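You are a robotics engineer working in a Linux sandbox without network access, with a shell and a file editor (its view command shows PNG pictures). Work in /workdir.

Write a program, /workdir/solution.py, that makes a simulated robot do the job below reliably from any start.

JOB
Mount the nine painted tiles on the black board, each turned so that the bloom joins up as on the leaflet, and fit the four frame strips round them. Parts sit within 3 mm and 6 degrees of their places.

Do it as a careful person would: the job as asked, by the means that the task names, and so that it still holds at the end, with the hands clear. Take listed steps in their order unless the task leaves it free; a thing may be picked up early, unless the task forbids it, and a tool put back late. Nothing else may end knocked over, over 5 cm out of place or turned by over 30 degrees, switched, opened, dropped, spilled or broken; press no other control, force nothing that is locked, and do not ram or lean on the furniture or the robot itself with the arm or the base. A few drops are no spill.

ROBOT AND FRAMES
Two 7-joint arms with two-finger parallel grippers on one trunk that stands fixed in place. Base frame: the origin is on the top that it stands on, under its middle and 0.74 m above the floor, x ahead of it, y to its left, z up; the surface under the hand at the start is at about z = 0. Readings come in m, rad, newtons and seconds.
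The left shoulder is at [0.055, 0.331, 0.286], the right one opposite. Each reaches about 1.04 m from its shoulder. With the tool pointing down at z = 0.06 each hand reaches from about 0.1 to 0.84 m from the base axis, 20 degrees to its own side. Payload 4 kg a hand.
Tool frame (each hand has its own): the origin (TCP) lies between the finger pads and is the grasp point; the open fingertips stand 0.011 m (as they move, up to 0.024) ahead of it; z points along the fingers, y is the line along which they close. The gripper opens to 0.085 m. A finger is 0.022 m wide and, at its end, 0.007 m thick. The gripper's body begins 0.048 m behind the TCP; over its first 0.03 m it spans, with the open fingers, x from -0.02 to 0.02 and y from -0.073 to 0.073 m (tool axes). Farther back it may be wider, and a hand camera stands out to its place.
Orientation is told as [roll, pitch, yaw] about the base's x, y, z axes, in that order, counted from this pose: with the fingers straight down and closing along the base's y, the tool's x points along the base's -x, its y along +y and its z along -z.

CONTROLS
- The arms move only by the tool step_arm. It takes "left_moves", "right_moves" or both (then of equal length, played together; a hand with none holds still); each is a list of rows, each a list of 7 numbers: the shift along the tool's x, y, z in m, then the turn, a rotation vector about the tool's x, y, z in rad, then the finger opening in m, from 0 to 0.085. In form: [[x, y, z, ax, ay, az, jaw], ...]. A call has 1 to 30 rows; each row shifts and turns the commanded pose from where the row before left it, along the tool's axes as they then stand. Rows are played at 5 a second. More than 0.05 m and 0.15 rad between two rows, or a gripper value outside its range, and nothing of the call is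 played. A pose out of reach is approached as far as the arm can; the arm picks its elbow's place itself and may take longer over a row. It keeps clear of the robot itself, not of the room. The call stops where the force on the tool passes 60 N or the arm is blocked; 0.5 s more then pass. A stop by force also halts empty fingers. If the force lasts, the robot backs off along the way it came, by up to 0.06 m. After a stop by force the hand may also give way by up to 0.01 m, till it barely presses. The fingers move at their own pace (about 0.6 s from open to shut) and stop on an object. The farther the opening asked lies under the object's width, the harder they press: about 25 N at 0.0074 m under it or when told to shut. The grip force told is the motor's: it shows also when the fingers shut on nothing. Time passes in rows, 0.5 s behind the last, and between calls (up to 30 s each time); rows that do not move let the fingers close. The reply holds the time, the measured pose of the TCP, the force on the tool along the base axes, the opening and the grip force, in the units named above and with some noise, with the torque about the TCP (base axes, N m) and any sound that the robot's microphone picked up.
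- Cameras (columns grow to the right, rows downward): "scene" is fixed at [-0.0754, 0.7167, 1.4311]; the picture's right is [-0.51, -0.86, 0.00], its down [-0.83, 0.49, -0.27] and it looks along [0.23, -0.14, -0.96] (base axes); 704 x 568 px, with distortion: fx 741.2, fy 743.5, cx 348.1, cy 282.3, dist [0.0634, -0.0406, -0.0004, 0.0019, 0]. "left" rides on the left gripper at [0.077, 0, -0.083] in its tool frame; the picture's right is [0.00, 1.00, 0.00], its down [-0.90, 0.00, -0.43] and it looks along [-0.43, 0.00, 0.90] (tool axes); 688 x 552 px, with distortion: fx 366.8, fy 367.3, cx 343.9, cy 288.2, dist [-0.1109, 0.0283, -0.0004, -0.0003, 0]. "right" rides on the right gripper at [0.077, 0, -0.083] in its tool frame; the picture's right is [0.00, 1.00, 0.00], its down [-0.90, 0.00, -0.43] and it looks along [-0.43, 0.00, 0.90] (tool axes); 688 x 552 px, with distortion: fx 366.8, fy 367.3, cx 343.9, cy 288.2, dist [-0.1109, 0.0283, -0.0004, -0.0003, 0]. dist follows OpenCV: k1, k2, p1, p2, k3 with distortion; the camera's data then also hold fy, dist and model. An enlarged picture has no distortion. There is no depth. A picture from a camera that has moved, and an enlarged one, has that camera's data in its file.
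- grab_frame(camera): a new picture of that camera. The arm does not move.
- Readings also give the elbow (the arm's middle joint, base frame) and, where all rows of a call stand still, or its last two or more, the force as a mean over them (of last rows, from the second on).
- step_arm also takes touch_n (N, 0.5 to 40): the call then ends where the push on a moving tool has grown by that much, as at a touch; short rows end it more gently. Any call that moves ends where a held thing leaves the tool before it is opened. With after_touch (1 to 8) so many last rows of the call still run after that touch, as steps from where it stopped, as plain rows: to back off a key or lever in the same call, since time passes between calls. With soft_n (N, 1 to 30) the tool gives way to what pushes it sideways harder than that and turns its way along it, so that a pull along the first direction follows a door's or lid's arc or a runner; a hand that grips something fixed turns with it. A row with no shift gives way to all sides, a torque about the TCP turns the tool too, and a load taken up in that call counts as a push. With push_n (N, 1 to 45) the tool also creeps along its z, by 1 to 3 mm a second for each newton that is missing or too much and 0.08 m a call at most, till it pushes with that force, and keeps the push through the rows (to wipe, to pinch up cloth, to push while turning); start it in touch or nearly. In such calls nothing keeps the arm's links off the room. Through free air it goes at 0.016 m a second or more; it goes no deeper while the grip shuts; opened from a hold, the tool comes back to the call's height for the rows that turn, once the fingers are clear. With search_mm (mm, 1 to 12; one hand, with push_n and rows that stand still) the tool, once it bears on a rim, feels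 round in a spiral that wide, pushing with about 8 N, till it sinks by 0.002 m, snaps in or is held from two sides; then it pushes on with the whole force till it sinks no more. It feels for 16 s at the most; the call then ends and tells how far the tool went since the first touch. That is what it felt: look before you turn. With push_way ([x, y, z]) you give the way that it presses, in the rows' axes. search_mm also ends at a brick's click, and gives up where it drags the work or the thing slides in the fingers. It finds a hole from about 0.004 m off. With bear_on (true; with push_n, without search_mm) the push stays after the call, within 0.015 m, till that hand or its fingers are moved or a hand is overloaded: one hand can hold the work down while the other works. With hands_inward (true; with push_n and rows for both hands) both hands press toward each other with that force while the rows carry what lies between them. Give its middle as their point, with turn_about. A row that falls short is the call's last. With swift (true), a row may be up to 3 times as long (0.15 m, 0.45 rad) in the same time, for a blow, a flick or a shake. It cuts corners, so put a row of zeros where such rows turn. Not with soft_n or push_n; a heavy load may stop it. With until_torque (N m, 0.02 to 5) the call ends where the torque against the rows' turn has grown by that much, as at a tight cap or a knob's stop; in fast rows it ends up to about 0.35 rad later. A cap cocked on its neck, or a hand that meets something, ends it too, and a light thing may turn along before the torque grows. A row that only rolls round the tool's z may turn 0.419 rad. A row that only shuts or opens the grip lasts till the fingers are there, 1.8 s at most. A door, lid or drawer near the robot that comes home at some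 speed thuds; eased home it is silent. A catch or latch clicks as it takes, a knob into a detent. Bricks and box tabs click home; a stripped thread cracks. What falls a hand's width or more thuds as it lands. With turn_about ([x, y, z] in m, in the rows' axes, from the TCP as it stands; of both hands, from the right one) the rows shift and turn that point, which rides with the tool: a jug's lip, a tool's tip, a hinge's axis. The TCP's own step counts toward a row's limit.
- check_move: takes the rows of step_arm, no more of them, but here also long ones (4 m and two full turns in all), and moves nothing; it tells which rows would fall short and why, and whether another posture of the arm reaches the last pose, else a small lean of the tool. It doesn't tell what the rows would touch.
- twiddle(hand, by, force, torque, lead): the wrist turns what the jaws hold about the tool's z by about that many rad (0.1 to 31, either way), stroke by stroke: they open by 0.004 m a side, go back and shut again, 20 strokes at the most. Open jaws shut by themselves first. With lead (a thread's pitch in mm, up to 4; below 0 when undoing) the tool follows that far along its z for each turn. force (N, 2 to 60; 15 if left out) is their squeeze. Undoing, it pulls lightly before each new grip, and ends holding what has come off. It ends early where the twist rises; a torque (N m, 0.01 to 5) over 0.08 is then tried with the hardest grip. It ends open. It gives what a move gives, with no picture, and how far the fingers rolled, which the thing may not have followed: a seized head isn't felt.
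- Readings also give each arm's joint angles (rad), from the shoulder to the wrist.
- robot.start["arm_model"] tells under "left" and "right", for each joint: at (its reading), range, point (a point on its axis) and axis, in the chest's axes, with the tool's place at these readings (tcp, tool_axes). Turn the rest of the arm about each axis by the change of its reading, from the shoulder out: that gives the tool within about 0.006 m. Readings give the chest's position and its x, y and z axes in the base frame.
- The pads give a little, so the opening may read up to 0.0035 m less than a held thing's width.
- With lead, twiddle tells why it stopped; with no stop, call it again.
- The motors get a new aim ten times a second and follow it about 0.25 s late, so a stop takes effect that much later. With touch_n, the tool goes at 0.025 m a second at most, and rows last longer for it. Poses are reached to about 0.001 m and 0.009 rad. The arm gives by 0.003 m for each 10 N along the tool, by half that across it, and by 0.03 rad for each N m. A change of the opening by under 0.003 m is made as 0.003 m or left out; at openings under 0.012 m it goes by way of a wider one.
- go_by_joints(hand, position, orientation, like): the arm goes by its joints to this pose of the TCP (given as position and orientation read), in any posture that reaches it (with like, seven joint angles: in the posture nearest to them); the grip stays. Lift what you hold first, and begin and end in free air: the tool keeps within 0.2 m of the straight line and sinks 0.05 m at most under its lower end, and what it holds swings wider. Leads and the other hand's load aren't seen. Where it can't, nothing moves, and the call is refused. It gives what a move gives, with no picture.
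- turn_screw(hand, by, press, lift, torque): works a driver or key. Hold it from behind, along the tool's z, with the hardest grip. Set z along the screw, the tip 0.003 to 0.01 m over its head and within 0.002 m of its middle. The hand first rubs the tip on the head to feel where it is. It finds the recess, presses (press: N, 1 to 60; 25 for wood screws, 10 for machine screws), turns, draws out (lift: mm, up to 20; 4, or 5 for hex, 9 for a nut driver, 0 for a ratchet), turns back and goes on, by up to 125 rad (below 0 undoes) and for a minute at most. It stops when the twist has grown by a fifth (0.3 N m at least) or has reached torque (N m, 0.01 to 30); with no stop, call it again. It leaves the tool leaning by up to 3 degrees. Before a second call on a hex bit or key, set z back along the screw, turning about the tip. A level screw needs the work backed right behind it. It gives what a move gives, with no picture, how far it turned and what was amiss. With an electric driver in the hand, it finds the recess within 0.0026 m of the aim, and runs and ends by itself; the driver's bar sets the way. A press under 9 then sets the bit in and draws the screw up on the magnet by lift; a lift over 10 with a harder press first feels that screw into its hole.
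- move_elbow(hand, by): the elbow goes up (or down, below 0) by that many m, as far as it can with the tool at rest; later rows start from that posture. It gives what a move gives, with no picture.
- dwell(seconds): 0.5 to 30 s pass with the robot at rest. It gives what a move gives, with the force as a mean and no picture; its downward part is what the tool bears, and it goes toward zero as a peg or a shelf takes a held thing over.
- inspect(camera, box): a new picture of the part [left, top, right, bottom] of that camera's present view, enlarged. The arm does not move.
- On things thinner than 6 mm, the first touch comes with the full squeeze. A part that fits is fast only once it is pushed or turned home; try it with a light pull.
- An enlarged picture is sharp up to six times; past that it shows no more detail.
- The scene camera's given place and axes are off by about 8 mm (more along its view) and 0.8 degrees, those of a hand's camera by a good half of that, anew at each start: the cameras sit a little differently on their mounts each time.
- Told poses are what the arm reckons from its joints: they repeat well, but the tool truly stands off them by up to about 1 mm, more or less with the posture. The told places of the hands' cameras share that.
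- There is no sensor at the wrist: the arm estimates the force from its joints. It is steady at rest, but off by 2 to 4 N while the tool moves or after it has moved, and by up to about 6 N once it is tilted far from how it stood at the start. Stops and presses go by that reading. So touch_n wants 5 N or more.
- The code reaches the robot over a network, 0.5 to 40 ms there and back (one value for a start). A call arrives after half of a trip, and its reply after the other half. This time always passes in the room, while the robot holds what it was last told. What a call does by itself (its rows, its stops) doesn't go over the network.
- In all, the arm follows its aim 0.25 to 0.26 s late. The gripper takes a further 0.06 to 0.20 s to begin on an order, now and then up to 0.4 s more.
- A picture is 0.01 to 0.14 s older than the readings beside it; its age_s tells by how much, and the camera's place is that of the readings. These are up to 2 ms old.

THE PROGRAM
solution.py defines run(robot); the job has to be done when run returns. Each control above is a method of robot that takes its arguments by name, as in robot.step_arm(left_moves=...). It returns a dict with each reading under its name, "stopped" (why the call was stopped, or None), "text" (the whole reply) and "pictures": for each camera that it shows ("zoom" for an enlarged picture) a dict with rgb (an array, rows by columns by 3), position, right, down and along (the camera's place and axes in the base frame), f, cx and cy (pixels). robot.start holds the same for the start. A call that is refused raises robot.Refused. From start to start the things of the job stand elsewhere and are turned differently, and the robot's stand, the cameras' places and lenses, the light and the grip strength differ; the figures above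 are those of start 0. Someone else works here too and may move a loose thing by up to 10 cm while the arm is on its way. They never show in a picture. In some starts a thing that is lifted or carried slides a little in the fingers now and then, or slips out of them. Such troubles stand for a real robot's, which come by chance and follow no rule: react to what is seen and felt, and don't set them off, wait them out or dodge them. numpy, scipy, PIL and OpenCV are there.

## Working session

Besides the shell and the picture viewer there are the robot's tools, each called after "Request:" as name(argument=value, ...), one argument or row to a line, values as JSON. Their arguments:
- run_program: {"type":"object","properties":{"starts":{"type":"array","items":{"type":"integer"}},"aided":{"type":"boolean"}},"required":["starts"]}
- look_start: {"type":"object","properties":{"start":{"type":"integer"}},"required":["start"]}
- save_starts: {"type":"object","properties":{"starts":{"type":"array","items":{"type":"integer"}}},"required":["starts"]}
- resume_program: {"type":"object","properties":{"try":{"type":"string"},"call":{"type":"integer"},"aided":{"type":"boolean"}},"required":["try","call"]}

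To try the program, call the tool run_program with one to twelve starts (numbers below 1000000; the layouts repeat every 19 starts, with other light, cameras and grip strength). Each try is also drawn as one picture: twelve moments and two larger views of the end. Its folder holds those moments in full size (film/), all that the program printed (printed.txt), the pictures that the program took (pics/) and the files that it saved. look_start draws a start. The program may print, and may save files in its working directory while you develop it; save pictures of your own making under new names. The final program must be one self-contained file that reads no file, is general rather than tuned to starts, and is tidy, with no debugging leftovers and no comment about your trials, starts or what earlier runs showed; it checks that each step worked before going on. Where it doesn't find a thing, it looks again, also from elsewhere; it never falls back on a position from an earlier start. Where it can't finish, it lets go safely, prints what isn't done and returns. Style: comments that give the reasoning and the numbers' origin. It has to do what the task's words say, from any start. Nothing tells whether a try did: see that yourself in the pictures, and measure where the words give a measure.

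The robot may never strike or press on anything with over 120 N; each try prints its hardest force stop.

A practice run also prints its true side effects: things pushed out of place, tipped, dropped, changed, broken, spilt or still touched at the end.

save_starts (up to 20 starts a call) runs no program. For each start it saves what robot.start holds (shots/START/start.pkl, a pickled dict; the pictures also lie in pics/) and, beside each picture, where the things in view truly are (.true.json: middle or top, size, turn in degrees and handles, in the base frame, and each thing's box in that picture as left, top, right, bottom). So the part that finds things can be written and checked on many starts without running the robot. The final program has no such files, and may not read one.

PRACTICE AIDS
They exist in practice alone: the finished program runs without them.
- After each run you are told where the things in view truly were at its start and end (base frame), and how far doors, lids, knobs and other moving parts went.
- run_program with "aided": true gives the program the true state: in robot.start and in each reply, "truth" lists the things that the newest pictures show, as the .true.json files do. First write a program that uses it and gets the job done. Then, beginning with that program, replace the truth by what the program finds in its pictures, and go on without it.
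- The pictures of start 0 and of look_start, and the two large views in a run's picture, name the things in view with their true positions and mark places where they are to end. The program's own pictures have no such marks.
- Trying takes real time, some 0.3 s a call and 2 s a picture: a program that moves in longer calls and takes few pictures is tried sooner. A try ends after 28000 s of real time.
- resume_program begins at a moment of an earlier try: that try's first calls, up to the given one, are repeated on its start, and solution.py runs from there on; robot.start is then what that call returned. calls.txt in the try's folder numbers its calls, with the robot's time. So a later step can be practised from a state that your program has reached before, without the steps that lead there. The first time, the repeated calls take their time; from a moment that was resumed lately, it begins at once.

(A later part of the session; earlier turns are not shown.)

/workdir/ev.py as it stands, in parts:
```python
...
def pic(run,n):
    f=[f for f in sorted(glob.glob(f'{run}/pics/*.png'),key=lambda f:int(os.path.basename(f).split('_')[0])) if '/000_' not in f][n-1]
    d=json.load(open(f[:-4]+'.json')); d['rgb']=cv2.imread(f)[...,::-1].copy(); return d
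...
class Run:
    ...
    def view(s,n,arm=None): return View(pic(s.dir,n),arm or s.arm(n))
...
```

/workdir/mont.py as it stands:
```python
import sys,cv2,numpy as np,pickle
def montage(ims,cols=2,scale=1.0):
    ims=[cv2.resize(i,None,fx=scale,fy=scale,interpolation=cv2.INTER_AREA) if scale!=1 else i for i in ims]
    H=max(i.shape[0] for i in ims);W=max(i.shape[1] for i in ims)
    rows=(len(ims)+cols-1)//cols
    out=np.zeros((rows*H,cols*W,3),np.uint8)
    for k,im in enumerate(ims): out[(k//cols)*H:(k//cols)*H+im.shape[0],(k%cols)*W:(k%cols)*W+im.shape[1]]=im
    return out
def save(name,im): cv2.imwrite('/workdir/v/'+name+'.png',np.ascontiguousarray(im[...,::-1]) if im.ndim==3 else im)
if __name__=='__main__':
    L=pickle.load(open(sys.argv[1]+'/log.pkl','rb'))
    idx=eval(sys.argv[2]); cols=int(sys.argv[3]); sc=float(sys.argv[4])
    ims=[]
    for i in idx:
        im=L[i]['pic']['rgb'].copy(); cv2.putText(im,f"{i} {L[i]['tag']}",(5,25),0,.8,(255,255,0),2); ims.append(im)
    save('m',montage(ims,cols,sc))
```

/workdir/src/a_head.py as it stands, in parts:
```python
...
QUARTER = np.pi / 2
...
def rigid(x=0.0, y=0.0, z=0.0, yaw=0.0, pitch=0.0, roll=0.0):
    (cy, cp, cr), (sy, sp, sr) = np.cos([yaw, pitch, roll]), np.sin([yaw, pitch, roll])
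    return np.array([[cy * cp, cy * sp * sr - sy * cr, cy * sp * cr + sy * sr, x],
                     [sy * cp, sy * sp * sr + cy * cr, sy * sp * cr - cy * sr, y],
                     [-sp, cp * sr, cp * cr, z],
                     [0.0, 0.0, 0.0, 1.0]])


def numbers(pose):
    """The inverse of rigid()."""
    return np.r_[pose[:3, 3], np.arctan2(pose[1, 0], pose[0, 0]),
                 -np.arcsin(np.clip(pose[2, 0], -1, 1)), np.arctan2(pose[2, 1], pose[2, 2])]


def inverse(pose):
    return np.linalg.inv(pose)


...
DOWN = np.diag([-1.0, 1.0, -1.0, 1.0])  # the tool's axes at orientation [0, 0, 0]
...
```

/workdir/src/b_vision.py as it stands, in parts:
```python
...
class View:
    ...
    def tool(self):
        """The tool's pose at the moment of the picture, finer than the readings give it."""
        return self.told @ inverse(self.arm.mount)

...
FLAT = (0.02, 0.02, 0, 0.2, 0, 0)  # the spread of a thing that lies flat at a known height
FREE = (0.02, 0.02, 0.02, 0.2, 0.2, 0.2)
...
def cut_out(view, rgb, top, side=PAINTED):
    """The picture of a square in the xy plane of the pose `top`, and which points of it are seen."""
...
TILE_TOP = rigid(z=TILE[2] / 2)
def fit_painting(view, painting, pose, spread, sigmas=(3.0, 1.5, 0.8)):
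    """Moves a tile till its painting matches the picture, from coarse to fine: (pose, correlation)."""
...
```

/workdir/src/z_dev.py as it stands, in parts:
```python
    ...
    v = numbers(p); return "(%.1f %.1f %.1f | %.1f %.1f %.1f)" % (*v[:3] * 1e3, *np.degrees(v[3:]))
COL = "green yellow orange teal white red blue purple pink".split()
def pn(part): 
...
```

```bash
cd /workdir && grep -v "  q " runs/009_start7/dev.txt | cut -c1-200
```

```text
[48 p14 29s] survey 14 board (362.4 -78.7 0.0 | -83.8 0.0 0.0) panel (598.2 -168.2 60.0 | -90.1 -0.0 60.0) disc (354.2 -584.1 -0.0 | 0.0 -0.0 0.0)
[66 p20 42s] calib left True (-1.5 -0.6 -6.3 | -0.0 -0.3 0.5) board (362.7 -74.8 -0.3 | -83.8 -0.0 0.0) true(362 -74 18 | -84 t0) [1243, 1083, 798]/[1294, 1239, 884]
[87 p26 57s] calib right True (2.6 3.3 2.2 | -0.2 0.0 0.0) board (364.4 -74.9 -0.1 | -83.6 -0.0 0.0) true(362 -74 18 | -84 t0) [1272, 1119, 847]/[1334, 1288, 917]
[95 p28 64s] leaflet (598.1 -168.1 62.5 | -89.7 -0.1 60.0) [93]/[93]
[95 p28 102s] found green (281.8 363.3 10.0 | 133.1 -0.0 0.0) true(281 366 10 | 133 t0)
[95 p28 102s] found yellow (366.5 123.5 10.0 | -88.6 -0.0 0.0) true(364 124 10 | -89 t0)
[95 p28 102s] found orange (159.0 90.2 10.0 | 0.6 -0.0 0.0) true(158 90 10 | 0 t0)
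[95 p28 102s] found teal (547.0 230.3 10.0 | 6.1 -0.0 0.0) true(547 231 10 | 6 t0)
[95 p28 102s] found white (90.1 230.6 10.0 | -144.6 -0.0 0.0) true(89 232 10 | -145 t0)
[95 p28 102s] found red (440.5 128.5 10.0 | 166.9 -0.0 0.0) true(439 130 10 | 167 t0)
[95 p28 102s] found blue (375.7 401.5 10.0 | 108.8 -0.0 0.0) true(375 403 10 | 108 t0)
[95 p28 102s] found purple (573.4 359.4 10.0 | 143.8 -0.0 0.0) true(572 360 10 | 144 t0)
[95 p28 102s] found pink (347.6 258.5 10.0 | -35.2 -0.0 0.0) true(348 260 10 | -35 t0)
[95 p28 102s] found strip1 (227.8 -419.3 11.0 | -178.4 -0.0 0.0) true(225 -418 11 | -179 t0)
[95 p28 102s] found strip2 (358.3 -338.6 11.0 | -0.8 -0.0 0.0) true(358 -339 11 | -1 t0)
[95 p28 102s] found strip3 (359.5 -236.0 11.0 | 0.3 -0.0 0.0) true(358 -235 11 | 0 t0)
[95 p28 102s] found strip4 (329.5 -291.5 11.0 | 0.1 -0.0 0.0) true(328 -290 11 | 0 t0)
[96 p28 111s]   check: right hand would fall short: row 5, 6, 7, 8, 9, 10, 11, 12, 13, 14, 15 (row 5: the arm would meet the other arm; short by 0.13 m and 0.384 rad; another posture 
[97 p28 111s] PLAN green True ('left', '(-5.1 0.0 20.5 | 0.0 -14.3 0.0)', np.float64(0.07), 0, '(422.6 -1.9 22.9 | -83.6 -0.0 0.0)', 'lift', array([0., 0.]))
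[99 p29 113s]   track green True (281.6 364.8 10.0 | 132.3 -0.0 0.0) true(281 366 10 | 133 t0) m0.71
[99 p29 113s]   track blue True (375.2 402.0 10.0 | 108.8 -0.0 0.0) true(375 403 10 | 108 t0) m0.95
[103 p29 115s]   settle 0.88 mm 4.6 mrad
[104 p29 115s]   feel (-0.4 -0.0 0.4 | 0.2 0.3 -0.2) 
[107 p30 117s]   inhand (278.1 367.6 53.9 | 131.3 -2.4 -0.9) true(280 366 57 | 133 t0) grasp (-9.1 -0.4 23.4 | 0.9 -12.0 1.3) m0.84 open 51.9
[109 p31 121s]   inhand (422.7 -3.5 55.9 | -83.7 -0.3 0.8) true(421 0 59 | -83 t3) grasp (-9.5 -0.2 24.0 | 0.6 -11.6 1.1) m0.87 open 51.9
[109 p31 121s]   board True (362.9 -74.4 -0.1 | -83.9 -0.0 0.0) true(362 -74 18 | -84 t0) [120, 104, 74]/[131, 142, 110]
[114 p31 123s]   settle 0.37 mm 6.6 mrad
[115 p31 124s]   stopped: stopped in row 3 (left hand): the force on the tool changed by as much as was asked; the c [[0.7, -0.5, -0.5]]
[115 p31 124s]   feel (0.1 0.6 8.1 | 0.1 0.2 -0.1) touch
[116 p32 124s]   inhand (422.5 -0.5 29.3 | -83.3 0.5 0.2) true(421 3 32 | -83 t3) grasp (-8.9 -0.0 23.2 | 0.3 -12.3 0.7) m0.87 open 51.9
[119 p33 127s]   inhand (423.1 -1.9 56.8 | -83.6 0.6 0.7) true(422 1 59 | -83 t3) grasp (-8.7 0.2 22.9 | -0.1 -12.5 0.4) m0.88 open 51.9
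[119 p33 127s]   board True (362.9 -74.6 -0.1 | -83.8 -0.0 0.0) true(362 -74 18 | -84 t0) [118, 97, 81]/[129, 139, 113]
[124 p33 129s]   settle 0.39 mm 5.2 mrad
[125 p33 130s]   feel (-0.5 -1.2 0.9 | 0.1 -0.2 -0.5) 
[126 p34 130s]   inhand (421.8 -3.7 21.4 | -83.9 -0.6 -0.1) true(421 -1 24 | -84 t1) grasp (-8.5 0.1 22.8 | 0.0 -12.4 0.6) m0.88 open 51.9
[130 p35 133s]   board True (362.7 -74.7 -0.1 | -83.8 -0.0 0.0) true(362 -74 18 | -84 t0) [181, 157, 95]/[187, 186, 151]
[130 p35 133s]   track green True (421.7 0.3 24.0 | -83.9 0.0 -0.1) true(421 -1 23 | -84 t0) m0.96
[130 p35 133s]   SEAT green False ['(-2.2 0.7 1.1 | -0.1 0.0 -0.1)']
[131 p35 134s]   check: right hand would fall short: row 5, 6, 7, 8, 9, 10, 11 (row 5: the arm would meet the other arm; short by 0.034 m and 0.052 rad; no clear posture reaches the la
[132 p35 135s] PLAN green True ('left', '(-0.0 -12.0 19.8 | 90.0 -0.0 0.0)', np.float64(0.064), 0, '(421.2 -1.9 22.9 | -83.8 -0.0 0.0)', 'lift', array([0., 0.]))
[135 p36 138s]   track green True (420.9 -0.8 24.6 | -83.8 0.6 -0.4) true(421 -1 23 | -84 t0) m0.97
[139 p36 140s]   settle 0.45 mm 8.6 mrad
[140 p36 140s]   feel (-0.2 -0.7 -0.4 | -0.2 0.1 -0.1) 
[143 p37 142s]   inhand (423.2 -1.2 54.2 | -84.3 -0.7 0.5) true(422 -1 55 | -84 t0) grasp (0.2 -13.6 22.4 | 90.7 1.0 1.3) m0.90 open 51.9
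[145 p38 144s]   inhand (420.6 -2.0 56.4 | -84.1 0.4 -0.0) true(420 -2 57 | -84 t1) grasp (0.1 -13.5 22.3 | 90.4 0.9 1.2) m0.90 open 51.9
[145 p38 144s]   board True (362.4 -74.9 -0.1 | -83.8 -0.0 0.0) true(362 -74 18 | -84 t0) [54, 244, 18]/[54, 333, 22]
[150 p38 147s]   settle 0.61 mm 3.7 mrad
[151 p38 147s]   stopped: stopped in row 4 (left hand): the force on the tool changed by as much as was asked; the c [[1.7, -2.0, 0.5]]
[151 p38 147s]   feel (0.3 1.1 2.4 | -0.3 0.0 -0.4) touch
[152 p39 148s]   inhand (421.1 -0.8 23.0 | -84.1 -0.0 0.2) true(420 -1 23 | -84 t0) grasp (0.0 -13.3 22.1 | 90.4 1.0 0.9) m0.90 open 51.9
[156 p40 151s]   board True (362.5 -74.8 -0.1 | -83.9 -0.0 0.0) true(362 -74 18 | -84 t0) [125, 256, 113]/[130, 326, 127]
[156 p40 151s]   track green True (420.1 -0.9 24.6 | -83.9 0.2 -0.2) true(420 -1 23 | -84 t0) m0.97
[156 p40 151s]   SEAT green True ['(-1.3 -0.9 1.7 | -0.0 0.2 -0.2)']
[157 p40 153s]   check: right hand would fall short: row 4, 5, 6, 7, 8, 9, 10, 11 (row 4: the arm would meet the other arm; short by 0.008 m and 0.0 rad; no clear posture reaches the l
[158 p40 154s] PLAN yellow True ('left', '(-12.0 0.0 19.8 | 0.0 -0.0 0.0)', np.float64(0.06), 0, '(428.1 -67.8 22.9 | -83.9 -0.0 0.0)', 'lift', array([0., 0.]))
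[161 p41 157s]   track yellow True (365.0 124.3 10.0 | -89.0 -0.0 0.0) true(364 124 10 | -89 t0) m0.97
[161 p41 157s]   track red True (439.6 128.7 10.0 | 167.0 -0.0 0.0) true(439 130 10 | 167 t0) m0.98
[165 p41 158s]   settle 1.00 mm 4.5 mrad
[166 p41 159s]   feel (0.0 -0.1 -0.8 | 0.0 0.3 0.2) 
[169 p42 161s]   inhand (366.0 124.2 57.4 | -89.2 -0.5 0.4) true(365 124 58 | -89 t0) grasp (-11.7 0.2 19.5 | 0.2 0.6 -0.1) m0.97 open 51.9
[171 p43 163s]   inhand (428.5 -68.6 56.4 | -84.4 -0.2 -0.8) true(428 -69 57 | -84 t0) grasp (-11.4 -0.0 19.1 | 0.7 0.6 0.6) m0.96 open 51.9
[171 p43 163s]   board True (362.9 -74.5 -0.1 | -83.8 -0.0 0.0) true(362 -74 18 | -84 t0) [122, 140, 57]/[126, 191, 109]
[176 p43 166s]   settle 0.96 mm 6.8 mrad
[177 p43 167s]   feel (-0.1 0.1 2.7 | -0.3 0.2 -0.4) 
[178 p44 167s]   inhand (429.4 -67.8 22.6 | -83.7 -0.6 0.3) true(429 -68 23 | -83 t1) grasp (-11.8 0.1 19.6 | 0.4 0.8 0.2) m0.96 open 51.9
[182 p45 170s]   board True (362.8 -74.4 -0.1 | -83.8 -0.0 0.0) true(362 -74 18 | -84 t0) [178, 175, 110]/[182, 210, 140]
[182 p45 170s]   track yellow True (429.2 -67.0 23.5 | -83.2 0.0 0.1) true(428 -67 23 | -83 t0) m0.98
[182 p45 170s]   SEAT yellow True ['(-0.3 0.8 0.7 | 0.6 0.0 0.1)']
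[183 p45 171s]   check: right hand would fall short: row 4, 5, 6, 7, 8, 9, 10, 11, 12 (row 4: the arm would meet the other arm; short by 0.089 m and 0.105 rad; no clear posture reaches
[184 p45 171s] PLAN orange True ('left', '(0.0 0.0 19.8 | 0.0 -0.0 0.0)', np.float64(0.07), 0, '(435.5 -132.9 22.9 | -83.8 -0.0 0.0)', 'lift', array([0., 0.]))
[187 p46 175s]   track orange True (157.8 90.3 10.0 | 0.4 -0.0 0.0) true(158 90 10 | 0 t0) m0.97
[191 p46 177s]   settle 1.15 mm 7.5 mrad
[192 p46 177s]   feel (-0.2 0.3 0.0 | 0.2 0.2 -0.0) 
[195 p47 180s]   inhand (159.8 90.0 54.9 | -0.9 -2.2 -1.7) true(159 90 56 | 0 t1) grasp (-1.1 -0.2 21.2 | 1.0 1.8 1.9) m0.91 open 51.9
[198 p48 186s]   inhand (436.2 -132.6 56.2 | -83.6 -0.2 0.5) true(435 -131 58 | -83 t2) grasp (-0.9 -0.2 20.9 | 0.5 2.1 1.3) m0.92 open 51.9
[198 p48 186s]   board True (362.7 -74.6 -0.1 | -83.8 -0.0 0.0) true(362 -74 18 | -84 t0) [48, 157, 20]/[51, 212, 26]
[203 p48 189s]   settle 0.55 mm 5.2 mrad
[204 p48 190s]   stopped: stopped in row 3 (left hand): the force on the tool changed by as much as was asked; the c [[0.2, -1.9, 0.7]]
[204 p48 190s]   feel (-0.3 -0.7 2.3 | 0.0 -0.2 0.1) touch
[205 p49 191s]   inhand (436.2 -135.2 21.5 | -84.1 -1.3 -1.0) true(435 -132 24 | -83 t2) grasp (-1.5 -0.6 22.2 | 1.0 3.3 2.5) m0.92 open 51.9
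[209 p50 193s]   board True (362.7 -74.5 -0.1 | -83.8 -0.0 0.0) true(362 -74 18 | -84 t0) [118, 177, 79]/[124, 216, 108]
[209 p50 193s]   track orange True (435.9 -131.4 25.0 | -83.0 0.3 1.3) true(435 -132 23 | -83 t0) m0.97
[209 p50 193s]   SEAT orange True ['(-1.6 0.6 2.1 | 0.9 0.3 1.3)']
[210 p50 194s] PLAN teal True ('left', '(0.0 0.0 19.8 | 90.0 -0.0 0.0)', np.float64(0.07), 0, '(355.6 -8.9 22.9 | -83.8 -0.0 0.0)', 'lift', array([0., 0.]))
[212 p51 197s]   track teal True (546.5 230.2 10.0 | 6.2 -0.0 0.0) true(547 231 10 | 6 t0) m0.97
[216 p51 198s]   settle 0.59 mm 4.0 mrad
[217 p51 198s]   feel (-0.7 -0.3 -0.6 | -0.0 -0.3 -0.1) 
[220 p52 201s]   inhand (544.9 231.6 57.1 | 6.9 1.3 1.2) true(545 231 58 | 6 t0) grasp (-0.6 -1.3 19.6 | 89.3 0.9 -1.5) m0.85 open 51.9
[222 p53 203s]   inhand (355.9 -8.3 56.1 | -83.3 0.3 0.9) true(355 -9 57 | -84 t1) grasp (-0.7 -1.5 20.0 | 89.0 1.7 -1.8) m0.93 open 51.9
[222 p53 203s]   board True (362.4 -74.6 -0.1 | -83.8 -0.0 0.0) true(362 -74 18 | -84 t0) [111, 177, 77]/[116, 234, 95]
[227 p53 206s]   settle 0.50 mm 2.3 mrad
[228 p53 206s]   feel (1.1 0.3 2.8 | -0.3 -0.4 0.1) 
[229 p54 207s]   inhand (355.9 -8.6 23.7 | -84.7 -0.9 -0.2) true(355 -9 24 | -85 t2) grasp (-0.5 -1.1 19.4 | 89.7 0.9 -0.8) m0.95 open 51.9
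[233 p55 209s]   board True (362.7 -74.8 -0.1 | -83.8 -0.0 0.0) true(362 -74 18 | -84 t0) [191, 156, 114]/[196, 188, 148]
[233 p55 209s]   track teal True (355.1 -8.7 24.0 | -85.0 0.1 -0.2) true(355 -8 23 | -85 t0) m0.98
[233 p55 209s]   SEAT teal True ['(-0.6 -0.5 1.2 | -1.2 0.1 -0.2)']
[234 p55 215s]   check: right hand would fall short: row 6, 7, 8, 9, 10, 11, 12, 13 (row 6: the arm would meet the other arm; short by 0.135 m and 0.279 rad; another posture of the arm
[235 p55 218s]   check: right hand would fall short: row 6, 7, 8, 9, 10, 11, 12, 13 (row 6: the arm would meet the other arm; short by 0.149 m and 0.314 rad; another posture of the arm
[236 p55 221s]   check: right hand would fall short: row 5, 6, 7, 8, 9, 10, 11, 12, 13 (row 5: the arm would meet the other arm; short by 0.042 m and 0.017 rad; another posture of the 
[237 p55 222s]   check: right hand would fall short: row 5, 6, 7, 8, 9, 10, 11, 12, 13 (row 5: the arm would meet the other arm; short by 0.043 m and 0.017 rad; another posture of the 
[238 p55 223s] PLAN white True ('left', '(0.0 22.0 24.4 | 90.0 28.6 0.0)', np.float64(0.07), 0, '(362.7 -74.8 22.9 | -83.8 -0.0 0.0)', 'lift', array([0., 0.]))
[240 p56 225s]   track white True (89.4 231.3 10.0 | -144.8 -0.0 0.0) true(89 232 10 | -145 t0) m0.99
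[244 p56 226s]   settle 0.65 mm 5.0 mrad
[245 p56 227s]   feel (-0.4 0.8 -0.1 | 0.2 -0.2 0.1) 
[248 p57 229s]   inhand (90.3 231.2 57.3 | -145.1 1.3 -2.6) true(90 232 57 | -145 t0) grasp (-0.8 20.9 24.5 | 89.4 26.0 -1.5) m0.98 open 51.9
[250 p58 232s]   inhand (362.6 -74.5 56.1 | -83.9 -1.1 0.1) true(363 -74 56 | -84 t3) grasp (-0.5 21.0 24.4 | 90.0 26.2 -0.3) m0.99 open 51.9
[250 p58 232s]   board True (362.5 -74.8 -0.1 | -83.8 -0.0 0.0) true(362 -74 18 | -84 t0) [128, 104, 93]/[136, 152, 112]
[255 p58 235s]   settle 0.77 mm 6.1 mrad
[256 p58 235s]   feel (-0.2 -0.1 0.2 | -0.1 0.0 -0.2) 
[257 p59 236s]   inhand (362.1 -74.9 25.6 | -84.0 -1.2 0.9) true(362 -74 25 | -84 t3) grasp (-0.3 21.2 24.1 | 90.6 27.0 0.9) m0.99 open 51.9
[261 p60 238s]   board True (362.6 -74.7 -0.1 | -83.8 -0.0 0.0) true(362 -74 18 | -84 t0) [181, 93, 125]/[186, 130, 148]
[261 p60 238s]   track white True (363.4 -74.6 23.6 | -83.9 -0.0 -0.1) true(363 -74 23 | -84 t0) m0.99
[261 p60 238s]   SEAT white True ['(-0.0 0.8 0.8 | -0.1 -0.0 -0.1)']
[262 p60 242s]   check: right hand would fall short: row 4, 5, 6, 7, 8, 9, 10, 11, 12 (row 4: the arm would meet the other arm; short by 0.067 m and 0.14 rad; no clear posture reaches 
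[263 p60 243s] PLAN red True ('left', '(0.0 0.0 19.8 | 0.0 -0.0 0.0)', np.float64(0.07), 0, '(369.7 -140.3 22.9 | -83.8 -0.0 0.0)', 'lift', array([0., 0.]))
[265 p61 245s]   track red True (439.9 128.6 10.0 | 167.1 -0.0 0.0) true(439 130 10 | 167 t0) m0.98
[269 p61 247s]   settle 0.87 mm 5.8 mrad
[270 p61 248s]   feel (0.6 -0.2 -0.2 | -0.4 0.2 -0.1) 
[273 p62 250s]   inhand (437.8 128.0 56.4 | 167.2 -0.6 -0.5) true(438 129 57 | 167 t1) grasp (-1.4 0.3 19.7 | 0.1 1.1 0.6) m0.94 open 51.9
[275 p63 253s]   inhand (369.6 -140.5 55.3 | -84.0 -0.2 -0.3) true(369 -139 56 | -84 t1) grasp (-1.4 0.3 19.7 | 0.2 1.5 0.8) m0.95 open 51.9
[275 p63 253s]   board True (362.8 -74.6 -0.1 | -83.9 -0.0 0.0) true(362 -74 18 | -84 t0) [77, 87, 54]/[81, 114, 61]
[280 p63 256s]   settle 0.77 mm 7.1 mrad
[281 p63 257s]   feel (-0.4 0.2 -0.6 | 0.2 -0.1 0.1) 
[282 p64 257s]   inhand (370.4 -139.9 26.9 | -83.5 0.4 0.4) true(370 -139 27 | -83 t2) grasp (-1.3 0.3 19.5 | 0.1 1.2 0.6) m0.95 open 51.9
[286 p65 260s]   board True (362.7 -74.6 -0.1 | -83.8 -0.0 0.0) true(362 -74 18 | -84 t0) [132, 87, 105]/[139, 102, 113]
[286 p65 260s]   track red True (370.6 -139.6 23.5 | -83.6 -1.6 -0.0) true(370 -139 23 | -84 t0) m0.98
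[286 p65 260s]   SEAT red True ['(-0.4 0.8 0.6 | 0.2 -1.6 -0.0)']
[287 p65 261s] PLAN blue True ('left', '(0.0 0.0 19.8 | 90.0 -0.0 0.0)', np.float64(0.07), 0, '(290.0 -16.0 22.9 | -83.8 -0.0 0.0)', 'lift', array([0., 0.]))
[289 p66 263s]   track blue True (375.1 402.2 10.0 | 108.5 -0.0 0.0) true(375 403 10 | 108 t0) m0.95
[293 p66 264s]   settle 0.43 mm 5.6 mrad
[294 p66 265s]   feel (0.2 0.7 -0.5 | 0.1 0.2 -0.2) 
[297 p67 267s]   inhand (372.9 400.6 54.9 | 108.6 -2.3 1.4) true(375 401 57 | 108 t1) grasp (0.1 -1.9 22.0 | 90.1 1.7 2.7) m0.79 open 51.9
[299 p68 272s]   inhand (294.5 -14.7 50.9 | -82.2 4.0 6.4) true(289 -16 58 | -84 t3) grasp (-0.9 -3.1 26.5 | 88.5 7.9 -1.2) m0.82 open 51.9
[299 p68 272s]   board True (362.4 -74.6 -0.1 | -83.8 -0.0 0.0) true(362 -74 18 | -84 t0) [103, 70, 86]/[133, 96, 125]
[304 p68 275s]   settle 0.53 mm 4.6 mrad
[305 p68 276s]   stopped: stopped in row 3 (left hand): the force on the tool changed by as much as was asked; the c [[0.9, -0.4, 0.6]]
[305 p68 276s]   feel (0.6 -0.3 5.4 | -0.3 -0.1 0.0) touch
[306 p69 276s]   inhand (291.8 -16.1 24.1 | -83.0 1.5 2.5) true(285 -16 33 | -86 t8) grasp (-1.6 -3.6 28.7 | 87.2 10.2 -2.7) m0.79 open 51.9
[309 p70 279s]   inhand (291.9 -15.9 53.0 | -82.6 1.6 3.4) true(283 -16 66 | -86 t11) grasp (-2.7 -3.7 32.1 | 86.0 13.5 -4.5) m0.76 open 51.9
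[309 p70 279s]   board True (362.1 -74.6 -0.1 | -83.8 -0.0 0.0) true(362 -74 18 | -84 t0) [114, 58, 64]/[116, 66, 113]
[314 p70 281s]   settle 0.16 mm 1.8 mrad
[315 p70 282s]   stopped: stopped in row 3 (left hand): the force on the tool changed by as much as was asked; the c [[0.8, -0.8, 2.7]]
[315 p70 282s]   feel (-0.2 0.2 2.6 | 0.1 -0.1 -0.0) touch
[316 p71 283s]   inhand (287.7 -15.5 25.6 | -84.1 -0.4 -2.5) true(281 -15 37 | -87 t14) grasp (-2.1 -3.6 29.3 | 86.5 10.8 -3.9) m0.77 open 51.9
[319 p72 285s]   inhand (289.5 -15.9 55.5 | -84.2 -1.0 1.0) true(282 -16 67 | -87 t12) grasp (-1.9 -3.9 30.8 | 86.8 11.8 -2.9) m0.77 open 51.9
[319 p72 285s]   board True (362.1 -74.4 -0.1 | -83.8 -0.0 0.0) true(362 -74 18 | -84 t0) [110, 54, 71]/[111, 61, 105]
[323 p72 287s]   settle 0.29 mm 2.6 mrad
[324 p72 288s]   feel (-0.2 -0.3 2.8 | 0.0 -0.1 0.1) 
[325 p73 289s]   inhand (290.4 -16.0 22.2 | -83.6 -0.4 1.5) true(282 -16 35 | -87 t12) grasp (-1.8 -4.0 32.3 | 86.9 13.1 -2.4) m0.77 open 51.9
[329 p74 291s]   board True (362.4 -74.7 -0.1 | -83.8 -0.0 0.0) true(362 -74 18 | -84 t0) [166, 48, 95]/[198, 60, 118]
[329 p74 291s]   track blue True (278.9 -16.5 29.9 | -87.7 -2.6 9.7) true(280 -16 28 | -87 t12) m0.94
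[329 p74 291s]   SEAT blue False ['(-0.9 -10.8 7.0 | -3.8 -2.6 9.7)']
[330 p74 293s]   check: right hand would fall short: row 5, 6, 7, 8, 9, 10, 11, 12 (row 5: the arm would meet the other arm; short by 0.125 m and 0.227 rad; no clear posture reaches th
[331 p74 293s] PLAN blue True ('left', '(-0.0 -12.0 19.8 | 90.0 -0.0 0.0)', np.float64(0.064), 0, '(289.7 -16.2 22.9 | -83.8 -0.0 0.0)', 'lift', array([0., 0.]))
[333 p75 294s]   track blue True (278.6 -16.0 30.0 | -87.2 0.3 12.3) true(280 -16 28 | -87 t12) m0.95
[337 p75 296s]   settle 0.90 mm 6.5 mrad
[338 p75 296s]   feel (0.1 -0.2 -0.2 | 0.2 0.1 0.2) 
[341 p76 299s]   inhand (284.6 -16.7 51.3 | -85.2 0.7 17.7) true(278 -17 55 | -88 t12) grasp (-1.4 -15.6 28.3 | 87.9 5.5 -1.3) m0.87 open 51.9
[343 p77 301s]   inhand (293.1 -15.6 53.2 | -82.2 1.9 4.1) true(285 -16 63 | -86 t6) grasp (-3.0 -16.9 33.2 | 86.1 8.8 -3.2) m0.82 open 51.9
[343 p77 301s]   board True (362.3 -74.5 -0.1 | -83.8 -0.0 0.0) true(362 -74 18 | -84 t0) [106, 56, 74]/[110, 75, 120]
[348 p77 304s]   settle 0.68 mm 6.9 mrad
[349 p77 304s]   stopped: stopped in row 3 (left hand): the force on the tool changed by as much as was asked; the c [[1.5, -1.0, 1.6]]
[349 p77 304s]   feel (0.9 -0.1 4.1 | -0.2 0.3 -0.0) touch
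[350 p78 305s]   inhand (289.9 -15.8 24.9 | -84.3 -0.7 -0.6) true(282 -16 35 | -88 t10) grasp (-2.6 -17.0 32.8 | 86.5 8.5 -2.5) m0.83 open 51.9
[354 p79 308s]   board True (362.7 -74.7 -0.1 | -83.8 -0.0 0.0) true(362 -74 18 | -84 t0) [177, 55, 91]/[200, 59, 115]
[354 p79 308s]   track blue True (279.9 -21.8 30.6 | -89.9 2.6 7.2) true(280 -21 30 | -89 t11) m0.94
[354 p79 308s]   SEAT blue False ['(4.5 -10.6 7.7 | -6.1 2.6 7.2)']
[355 p79 309s]   check: right hand would fall short: row 5, 6, 7, 8, 9, 10, 11 (row 5: the arm would meet the other arm; short by 0.076 m and 0.14 rad; no clear posture reaches the las
[356 p79 309s] PLAN blue True ('left', '(0.0 0.0 19.8 | 90.0 -0.0 0.0)', np.float64(0.07), 0, '(289.9 -16.2 22.9 | -83.8 -0.0 0.0)', 'lift', array([0., 0.]))
[358 p80 310s]   track blue True (279.7 -21.2 30.7 | -88.6 6.7 9.5) true(280 -21 30 | -89 t11) m0.94
[362 p80 312s]   settle 0.32 mm 3.1 mrad
[363 p80 312s]   feel (-0.2 0.4 0.9 | -0.1 -0.1 -0.0) 
[366 p81 315s]   inhand (283.2 -22.7 52.1 | -87.4 7.7 12.9) true(280 -23 55 | -89 t11) grasp (-0.8 -1.7 24.9 | 89.0 3.0 -1.3) m0.85 open 51.9
[368 p82 317s]   inhand (294.0 -14.8 51.4 | -81.5 2.8 5.8) true(287 -15 61 | -85 t5) grasp (-2.4 -3.1 30.9 | 86.6 8.7 -4.1) m0.78 open 51.9
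[368 p82 317s]   board True (362.3 -74.8 -0.1 | -83.8 -0.0 0.0) true(362 -74 18 | -84 t0) [104, 64, 97]/[123, 80, 136]
[373 p82 320s]   settle 0.54 mm 7.4 mrad
[374 p82 321s]   stopped: stopped in row 3 (left hand): the force on the tool changed by as much as was asked; the c [[0.8, -1.3, 1.8]]
[374 p82 321s]   feel (0.2 -0.4 4.3 | -0.1 -0.1 -0.2) touch
[375 p83 321s]   inhand (291.0 -16.6 22.5 | -83.7 -1.0 2.5) true(283 -16 35 | -87 t11) grasp (-2.3 -3.3 33.5 | 86.4 11.2 -3.4) m0.77 open 51.9
[379 p84 324s]   board True (362.5 -74.7 -0.1 | -83.8 -0.0 0.0) true(362 -74 18 | -84 t0) [200, 50, 85]/[202, 60, 123]
[379 p84 324s]   track blue True (284.1 -15.9 29.5 | -87.6 0.6 12.6) true(284 -16 28 | -88 t12) m0.94
[379 p84 324s]   SEAT blue False ['(-0.9 -5.6 6.7 | -3.7 0.6 12.6)']
[380 p84 326s]   check: right hand would fall short: row 5, 6, 7, 8, 9, 10, 11, 12 (row 5: the arm would meet the other arm; short by 0.091 m and 0.157 rad; no clear posture reaches th
[381 p84 326s] PLAN blue True ('left', '(0.0 0.0 19.8 | 90.0 -0.0 0.0)', np.float64(0.064), 0, '(289.8 -16.2 22.9 | -83.8 -0.0 0.0)', 'lift', array([0., 0.]))
[383 p85 327s]   track blue True (284.0 -15.8 29.4 | -87.7 0.5 13.3) true(284 -16 28 | -88 t12) m0.94
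[387 p85 329s]   settle 1.15 mm 4.6 mrad
[388 p85 329s]   feel (0.4 -0.3 1.2 | -0.3 0.1 -0.2) 
[391 p86 331s]   inhand (287.4 -15.6 51.5 | -85.9 1.2 17.0) true(283 -16 55 | -88 t11) grasp (-0.8 -1.3 25.8 | 88.6 3.8 -1.3) m0.84 open 51.9
[393 p87 333s]   inhand (294.4 -15.6 50.2 | -81.9 1.5 6.1) true(286 -16 61 | -85 t6) grasp (-2.0 -2.7 32.3 | 86.6 9.8 -3.0) m0.77 open 51.9
[393 p87 333s]   board True (362.4 -74.7 -0.1 | -83.8 -0.0 0.0) true(362 -74 18 | -84 t0) [106, 66, 101]/[111, 77, 133]
[398 p87 336s]   settle 0.37 mm 4.4 mrad
[399 p87 337s]   stopped: stopped in row 3 (left hand): the force on the tool changed by as much as was asked; the c [[0.6, -0.5, 1.9]]
[399 p87 337s]   feel (0.4 -0.4 3.3 | 0.2 -0.0 0.1) touch
[400 p88 337s]   inhand (291.0 -16.3 22.5 | -83.0 0.2 1.4) true(283 -16 35 | -86 t12) grasp (-2.2 -2.7 33.5 | 86.1 11.1 -3.1) m0.76 open 51.9
[404 p89 340s]   board True (362.2 -74.6 -0.1 | -83.8 -0.0 0.0) true(362 -74 18 | -84 t0) [198, 53, 92]/[200, 60, 122]
[404 p89 340s]   track blue True (278.6 -17.6 30.2 | -90.2 -9.1 17.0) true(278 -16 28 | -87 t12) m0.93
[404 p89 340s]   SEAT blue False ['(0.3 -11.0 7.3 | -6.4 -9.1 17.0)']
[405 p89 341s]   check: right hand would fall short: row 4, 5, 6, 7, 8, 9, 10, 11, 12 (row 4: the arm would meet the other arm; short by 0.02 m and 0.035 rad; no clear posture reaches 
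[406 p89 341s] PLAN blue True ('left', '(-0.0 -12.0 19.8 | 90.0 -0.0 0.0)', np.float64(0.064), 0, '(289.5 -16.1 22.9 | -83.8 -0.0 0.0)', 'lift', array([0., 0.]))
[408 p90 343s]   track blue True (277.7 -16.0 29.1 | -86.9 0.2 13.4) true(278 -16 28 | -87 t12) m0.95
[409 p90 345s]   check: right hand would fall short: row 5, 6, 7, 8, 9, 10, 11, 12 (row 5: the arm would meet the other arm; short by 0.045 m and 0.087 rad; no clear posture reaches th
[410 p90 345s] PLAN blue True ('left', '(-0.0 -12.0 19.8 | 90.0 -0.0 0.0)', np.float64(0.064), 0, '(289.5 -16.1 22.9 | -83.8 -0.0 0.0)', 'lift', array([0., 0.]))
[412 p91 346s]   track blue True (276.9 -16.2 30.0 | -87.3 -0.1 12.1) true(278 -16 28 | -87 t12) m0.95
[416 p91 347s]   settle 0.87 mm 1.6 mrad
[417 p91 348s]   feel (-0.6 -0.1 -0.2 | -0.0 0.1 -0.0) 
[420 p92 350s]   inhand (285.9 -15.8 51.9 | -84.1 1.2 17.2) true(279 -16 56 | -87 t11) grasp (-2.2 -16.6 28.7 | 87.2 5.3 -2.3) m0.86 open 51.9
[422 p93 352s]   inhand (291.0 -15.0 54.3 | -83.9 -0.1 2.0) true(284 -15 63 | -86 t6) grasp (-2.2 -17.8 31.7 | 87.4 6.9 -2.2) m0.85 open 51.9
[422 p93 352s]   board True (362.4 -74.7 -0.1 | -83.8 -0.0 0.0) true(362 -74 18 | -84 t0) [106, 55, 70]/[112, 62, 102]
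[427 p93 355s]   settle 0.86 mm 3.6 mrad
[428 p93 356s]   stopped: stopped in row 3 (left hand): the force on the tool changed by as much as was asked; the c [[1.0, -0.8, 0.8]]
[428 p93 356s]   feel (-0.1 -0.5 4.2 | -0.2 0.0 -0.3) touch
[429 p94 356s]   inhand (289.8 -16.3 24.3 | -83.0 0.7 1.2) true(282 -16 34 | -86 t8) grasp (-2.9 -17.6 32.4 | 86.4 8.1 -3.3) m0.84 open 51.9
[433 p95 359s]   board True (362.5 -74.7 -0.1 | -83.9 -0.0 0.0) true(362 -74 18 | -84 t0) [182, 51, 90]/[184, 60, 127]
[433 p95 359s]   track blue True (283.2 -16.2 30.0 | -87.3 -0.8 11.5) true(284 -16 28 | -87 t12) m0.93
[433 p95 359s]   SEAT blue False ['(-0.6 -6.6 7.2 | -3.4 -0.8 11.5)']
[434 p95 361s]   check: right hand would fall short: row 5, 6, 7, 8, 9, 10 (row 5: the arm would meet the other arm; short by 0.107 m and 0.192 rad; no clear posture reaches the last p
[435 p95 361s] PLAN blue True ('left', '(0.0 12.0 19.8 | 90.0 -0.0 0.0)', np.float64(0.064), 0, '(289.8 -16.1 22.9 | -83.9 -0.0 0.0)', 'lift', array([0., 0.]))
[437 p96 362s]   track blue True (283.7 -16.3 29.1 | -86.7 0.8 14.1) true(284 -16 28 | -87 t12) m0.94
[441 p96 364s]   settle 0.38 mm 7.8 mrad
[442 p96 364s]   feel (-0.1 0.5 0.5 | -0.2 -0.1 0.2) 
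[445 p97 367s]   inhand (285.1 -17.3 52.1 | -86.2 -1.3 15.0) true(283 -17 54 | -86 t11) grasp (0.3 11.0 23.3 | 89.2 0.9 2.1) m0.85 open 52.5
[447 p98 369s]   inhand (289.5 -16.1 56.3 | -83.8 0.6 -1.1) true(288 -16 58 | -84 t4) grasp (0.2 11.3 22.5 | 89.1 0.0 1.5) m0.83 open 52.5
[447 p98 369s]   board True (362.3 -74.7 -0.1 | -83.8 -0.0 0.0) true(362 -74 18 | -84 t0) [105, 68, 71]/[110, 86, 116]
[450 p98 370s]   settle 0.23 mm 2.7 mrad
[451 p98 371s]   feel (1.1 -0.1 2.3 | 0.1 -0.2 -0.1) 
[452 p99 372s]   inhand (290.3 -16.2 23.2 | -84.0 -0.2 -0.2) true(289 -16 24 | -84 t3) grasp (0.2 11.3 22.3 | 89.4 -0.4 1.7) m0.84 open 52.5
[456 p100 375s]   board True (362.4 -74.7 -0.1 | -83.8 -0.0 0.0) true(362 -74 18 | -84 t0) [166, 61, 97]/[169, 71, 131]
[456 p100 375s]   track blue True (288.7 -16.1 25.0 | -83.8 0.3 0.1) true(289 -16 23 | -84 t0) m0.95
[456 p100 375s]   SEAT blue True ['(-0.2 -0.9 2.2 | -0.1 0.3 0.1)']
[457 p100 377s] PLAN purple True ('left', '(0.0 0.0 19.8 | 0.0 -0.0 0.0)', np.float64(0.07), 0, '(296.8 -81.8 22.9 | -83.8 -0.0 0.0)', 'lift', array([0., 0.]))
[459 p101 379s]   track purple True (572.6 358.8 10.0 | 143.8 -0.0 0.0) true(572 360 10 | 144 t0) m0.97
[463 p101 380s]   settle 0.54 mm 2.7 mrad
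[464 p101 381s]   feel (0.4 0.2 0.6 | 0.0 0.1 -0.1) 
[467 p102 383s]   inhand (575.3 357.2 60.5 | 141.7 1.7 -3.4) true(572 359 57 | 144 t0) grasp (1.8 0.6 16.0 | 1.9 -1.8 3.4) m0.79 open 51.9
[469 p103 386s]   inhand (297.9 -81.7 54.5 | -83.8 0.3 0.2) true(299 -85 50 | -82 t4) grasp (1.8 0.6 16.0 | 1.9 -1.8 3.4) m0.79 open 51.9
[469 p103 387s]   board True (362.7 -74.5 -0.1 | -83.9 -0.0 0.0) true(362 -74 18 | -84 t0) [68, 0, 50]/[71, 0, 65]
[469 p103 387s] TROUBLE in carry_out the fingers have no room to mount the tile for row 3, column 2
[474 p103 391s] END {'t_check_move': 27, 't_step_arm': 209, 't_grab_frame': 73, 't_inspect': 1}
```

```bash
cd /workdir && cat > t5.py <<'E'
from ev import *
r=Run('009'); ims=[]
for n in (30,67,68,102,42,52):
    v=r.view(n); ims.append(v.rgb[200:600,184:584])
P=[cv2.resize(np.uint8(p.clip(0,255)),(132,132),interpolation=cv2.INTER_CUBIC)[::-1] for p in r.paintings]
ims.append(montage(P,3))
z=pic(r.dir,28)['rgb']; print(z.shape); ims.append(cv2.resize(z,(400,400),interpolation=cv2.INTER_AREA))
save('m',montage(ims,4))
E
python3 t5.py
```

```text
(548, 688, 3)
```

View /workdir/v/m.png

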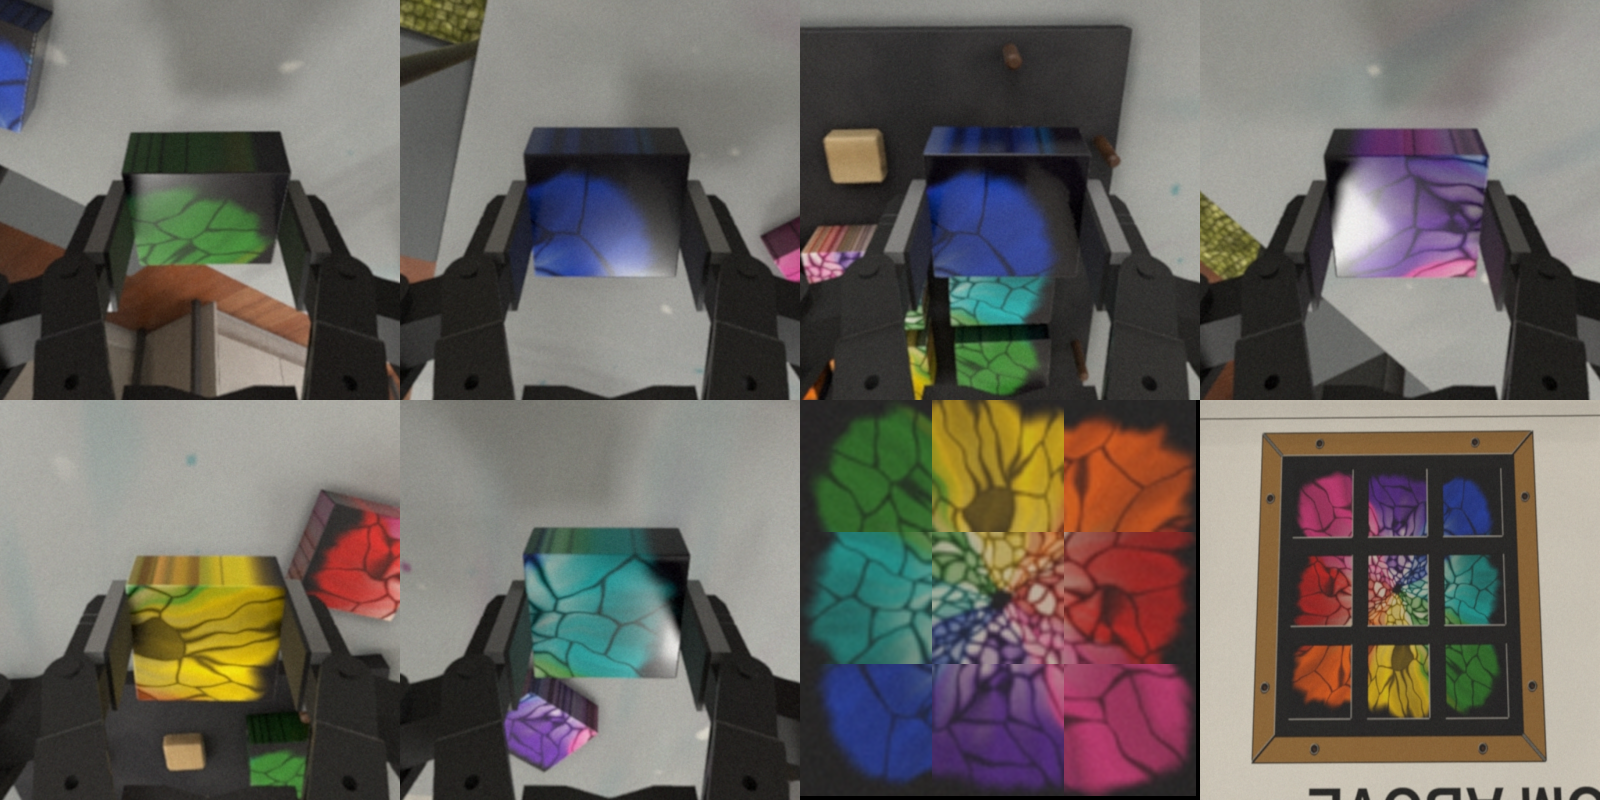

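```bash
cd /workdir && cat > t6.py <<'E'
from ev import *
r=Run('009'); COL="green yellow orange teal white red blue purple pink".split()
sets={'green':(29,[30,31,33],[35,40]),'yellow':(41,[42,43],[45]),'orange':(46,[47,48],[50]),'teal':(51,[52,53],[55]),'white':(56,[57,58],[60]),'red':(61,[62,63],[65]),'blue':(66,[67,68,70,82,87],[100]),'purple':(101,[102,103],[])}
def tru(n,c):
    t=[t for t in r.looks[n]['truth'] if c in t['name']][0]; return np.array(t['centre'])+(.0007,-.0007,-.0002),t['tilt']
V={}
def view(n):
    if n not in V: V[n]=r.view(n)
    return V[n]
p0=pattern
def p1(patch,sigma): return p0(patch-patch.mean(2,keepdims=True),sigma)
def p2(patch,sigma): return p0(patch-.7*patch.min(2,keepdims=True),sigma)
for name,pf,own in (('rgb leaflet',p0,0),('rgb own',p0,1),('chroma leaflet',p1,0),('chroma own',p1,1),('p2 own',p2,1)):
    pattern=pf; out=[];E=[];out2=[]
    for c,(n0,ns,n2) in sets.items():
        k=COL.index(c); v=view(n0); P=r.paintings[k]
        pose,m=fit_painting(v,P,r.looks[n0]['poses'][k][0],FLAT)
        if own: P=cut_out(v,v.rgb.astype(np.float32),pose@TILE_TOP)
        s=f"{c[:3]} {m:.2f}:"
        # the grasp as the fingers force it
        v1=view(ns[0]); y=np.round(numbers(inverse(v1.tool@DOWN)@pose)[3]/QUARTER)*QUARTER
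        for n in ns:
            v=view(n); tp,tilt=tru(n,c)
            g=inverse(v.tool@DOWN)@rigid(*tp); x,_,z=g[:3,3]
            pit=-numbers(v1.tool@DOWN)[4]
            guess=v.tool@DOWN@rigid(x+.003,0,z-.002,0,pit+.1)@rigid(yaw=y)
            sp=(.01,.0005,.01,.01,.2,.01) if round(y/QUARTER)%2==0 else (.0005,.01,.01,.01,.01,.2)
            q,m=fit_painting(v,P,guess,sp); e=(q[:3,3]-tp)*1e3; E.append(e)
            s+=f" {np.hypot(*e[:2]):.1f}/{e[2]:.1f}/{np.degrees(np.arccos(q[2,2]))-tilt:.0f}({m:.2f})"
        out.append(s)
        for n in n2:
            tp,tilt=tru(n,c); q,m=fit_painting(view(n),P,rigid(*tp,np.radians(-84)),FREE); e=(q[:3,3]-tp)*1e3
            out2.append(f"{np.hypot(*e[:2]):.1f}/{e[2]:.1f}/{np.degrees(np.arccos(q[2,2]))-tilt:.0f}")
    print(name,'rms',np.round(np.sqrt((np.array(E)**2).mean(0)),2)); print('  ',' '.join(out)); print('   seated',' '.join(out2))
E
python3 t6.py
```

```text
rgb leaflet rms [1.83 1.22 2.56]
   gre 0.71: 1.5/-1.6/1(0.85) 2.4/-2.5/-2(0.88) 2.7/-2.3/-3(0.88) yel 0.97: 1.0/-0.3/1(0.97) 1.2/-0.2/0(0.96) ora 0.97: 3.3/2.3/1(0.90) 1.2/-1.6/-0(0.92) tea 0.97: 1.6/-1.0/1(0.86) 1.2/-0.1/0(0.95) whi 0.99: 0.7/0.6/4(0.98) 1.0/0.3/-1(0.99) red 0.98: 1.0/-0.3/-0(0.94) 0.8/-0.5/-1(0.95) blu 0.95: 3.7/-2.4/2(0.80) 3.3/-4.7/2(0.83) 2.7/-4.5/-5(0.82) 2.9/-5.2/-3(0.82) 2.1/-3.3/-4(0.83) pur 0.97: 3.6/4.5/3(0.79) 1.4/1.3/-0(0.97)
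   seated 1.7/0.8/1 0.9/1.6/0 0.7/0.4/0 1.5/2.5/2 0.9/1.6/1 0.4/0.8/1 0.2/0.6/2 0.7/1.0/2
rgb own rms [2.38 1.7  3.57]
   gre 0.71: 0.8/-0.7/1(0.65) 4.0/-3.6/-1(0.68) 5.4/-4.3/-2(0.68) yel 0.97: 0.4/-0.9/1(0.95) 0.9/-0.5/0(0.95) ora 0.97: 2.7/1.5/1(0.89) 1.6/-2.2/-0(0.92) tea 0.97: 2.2/-1.8/1(0.87) 1.1/-0.4/0(0.94) whi 0.99: 0.6/0.1/3(0.98) 0.9/-0.2/-1(0.99) red 0.98: 1.2/-0.7/-1(0.93) 1.0/-0.9/-1(0.95) blu 0.95: 3.9/-2.8/1(0.82) 4.6/-6.3/2(0.86) 4.4/-7.2/-6(0.84) 5.1/-8.0/-2(0.84) 4.7/-6.9/-5(0.85) pur 0.97: 0.4/0.3/1(0.80) 1.5/1.3/-0(0.96)
   seated 2.6/2.1/3 2.7/-3.0/3 0.6/-0.2/0 0.4/0.3/0 0.5/1.0/1 0.3/0.1/0 0.2/0.3/1 0.6/0.3/0
chroma leaflet rms [1.83 1.22 2.56]
   gre 0.71: 1.5/-1.6/1(0.85) 2.4/-2.5/-2(0.88) 2.7/-2.3/-3(0.88) yel 0.97: 1.0/-0.3/1(0.97) 1.2/-0.2/0(0.96) ora 0.97: 3.3/2.3/1(0.90) 1.2/-1.6/-0(0.92) tea 0.97: 1.6/-1.0/1(0.86) 1.2/-0.1/0(0.95) whi 0.99: 0.7/0.6/4(0.98) 1.0/0.3/-1(0.99) red 0.98: 1.0/-0.3/-0(0.94) 0.8/-0.5/-1(0.95) blu 0.95: 3.7/-2.4/2(0.80) 3.3/-4.7/2(0.83) 2.7/-4.5/-5(0.82) 2.9/-5.2/-3(0.82) 2.1/-3.3/-4(0.83) pur 0.97: 3.6/4.5/3(0.79) 1.4/1.3/-0(0.97)
   seated 1.7/0.8/1 0.9/1.6/0 0.7/0.4/0 1.5/2.5/2 0.9/1.6/1 0.4/0.8/1 0.2/0.6/2 0.7/1.0/2
chroma own rms [2.38 1.7  3.57]
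   gre 0.71: 0.8/-0.7/1(0.65) 4.0/-3.6/-1(0.68) 5.4/-4.3/-2(0.68) yel 0.97: 0.4/-0.9/1(0.95) 0.9/-0.5/0(0.95) ora 0.97: 2.7/1.5/1(0.89) 1.6/-2.2/-0(0.92) tea 0.97: 2.2/-1.8/1(0.87) 1.1/-0.4/0(0.94) whi 0.99: 0.6/0.1/3(0.98) 0.9/-0.2/-1(0.99) red 0.98: 1.2/-0.7/-1(0.93) 1.0/-0.9/-1(0.95) blu 0.95: 3.9/-2.8/1(0.82) 4.6/-6.3/2(0.86) 4.4/-7.2/-6(0.84) 5.1/-8.0/-2(0.84) 4.7/-6.9/-5(0.85) pur 0.97: 0.4/0.3/1(0.80) 1.5/1.3/-0(0.96)
   seated 2.6/2.1/3 2.7/-3.0/3 0.6/-0.2/0 0.4/0.3/0 0.5/1.0/1 0.3/0.1/0 0.2/0.3/1 0.6/0.3/0
p2 own rms [2.38 1.7  3.57]
   gre 0.71: 0.8/-0.7/1(0.65) 4.0/-3.6/-1(0.68) 5.4/-4.3/-2(0.68) yel 0.97: 0.4/-0.9/1(0.95) 0.9/-0.5/0(0.95) ora 0.97: 2.7/1.5/1(0.89) 1.6/-2.2/-0(0.92) tea 0.97: 2.2/-1.8/1(0.87) 1.1/-0.4/0(0.94) whi 0.99: 0.6/0.1/3(0.98) 0.9/-0.2/-1(0.99) red 0.98: 1.2/-0.7/-1(0.93) 1.0/-0.9/-1(0.95) blu 0.95: 3.9/-2.8/1(0.82) 4.6/-6.3/2(0.86) 4.4/-7.2/-6(0.84) 5.1/-8.0/-2(0.84) 4.7/-6.9/-5(0.85) pur 0.97: 0.4/0.3/1(0.80) 1.5/1.3/-0(0.96)
   seated 2.6/2.1/3 2.7/-3.0/3 0.6/-0.2/0 0.4/0.3/0 0.5/1.0/1 0.3/0.1/0 0.2/0.3/1 0.6/0.3/0
```

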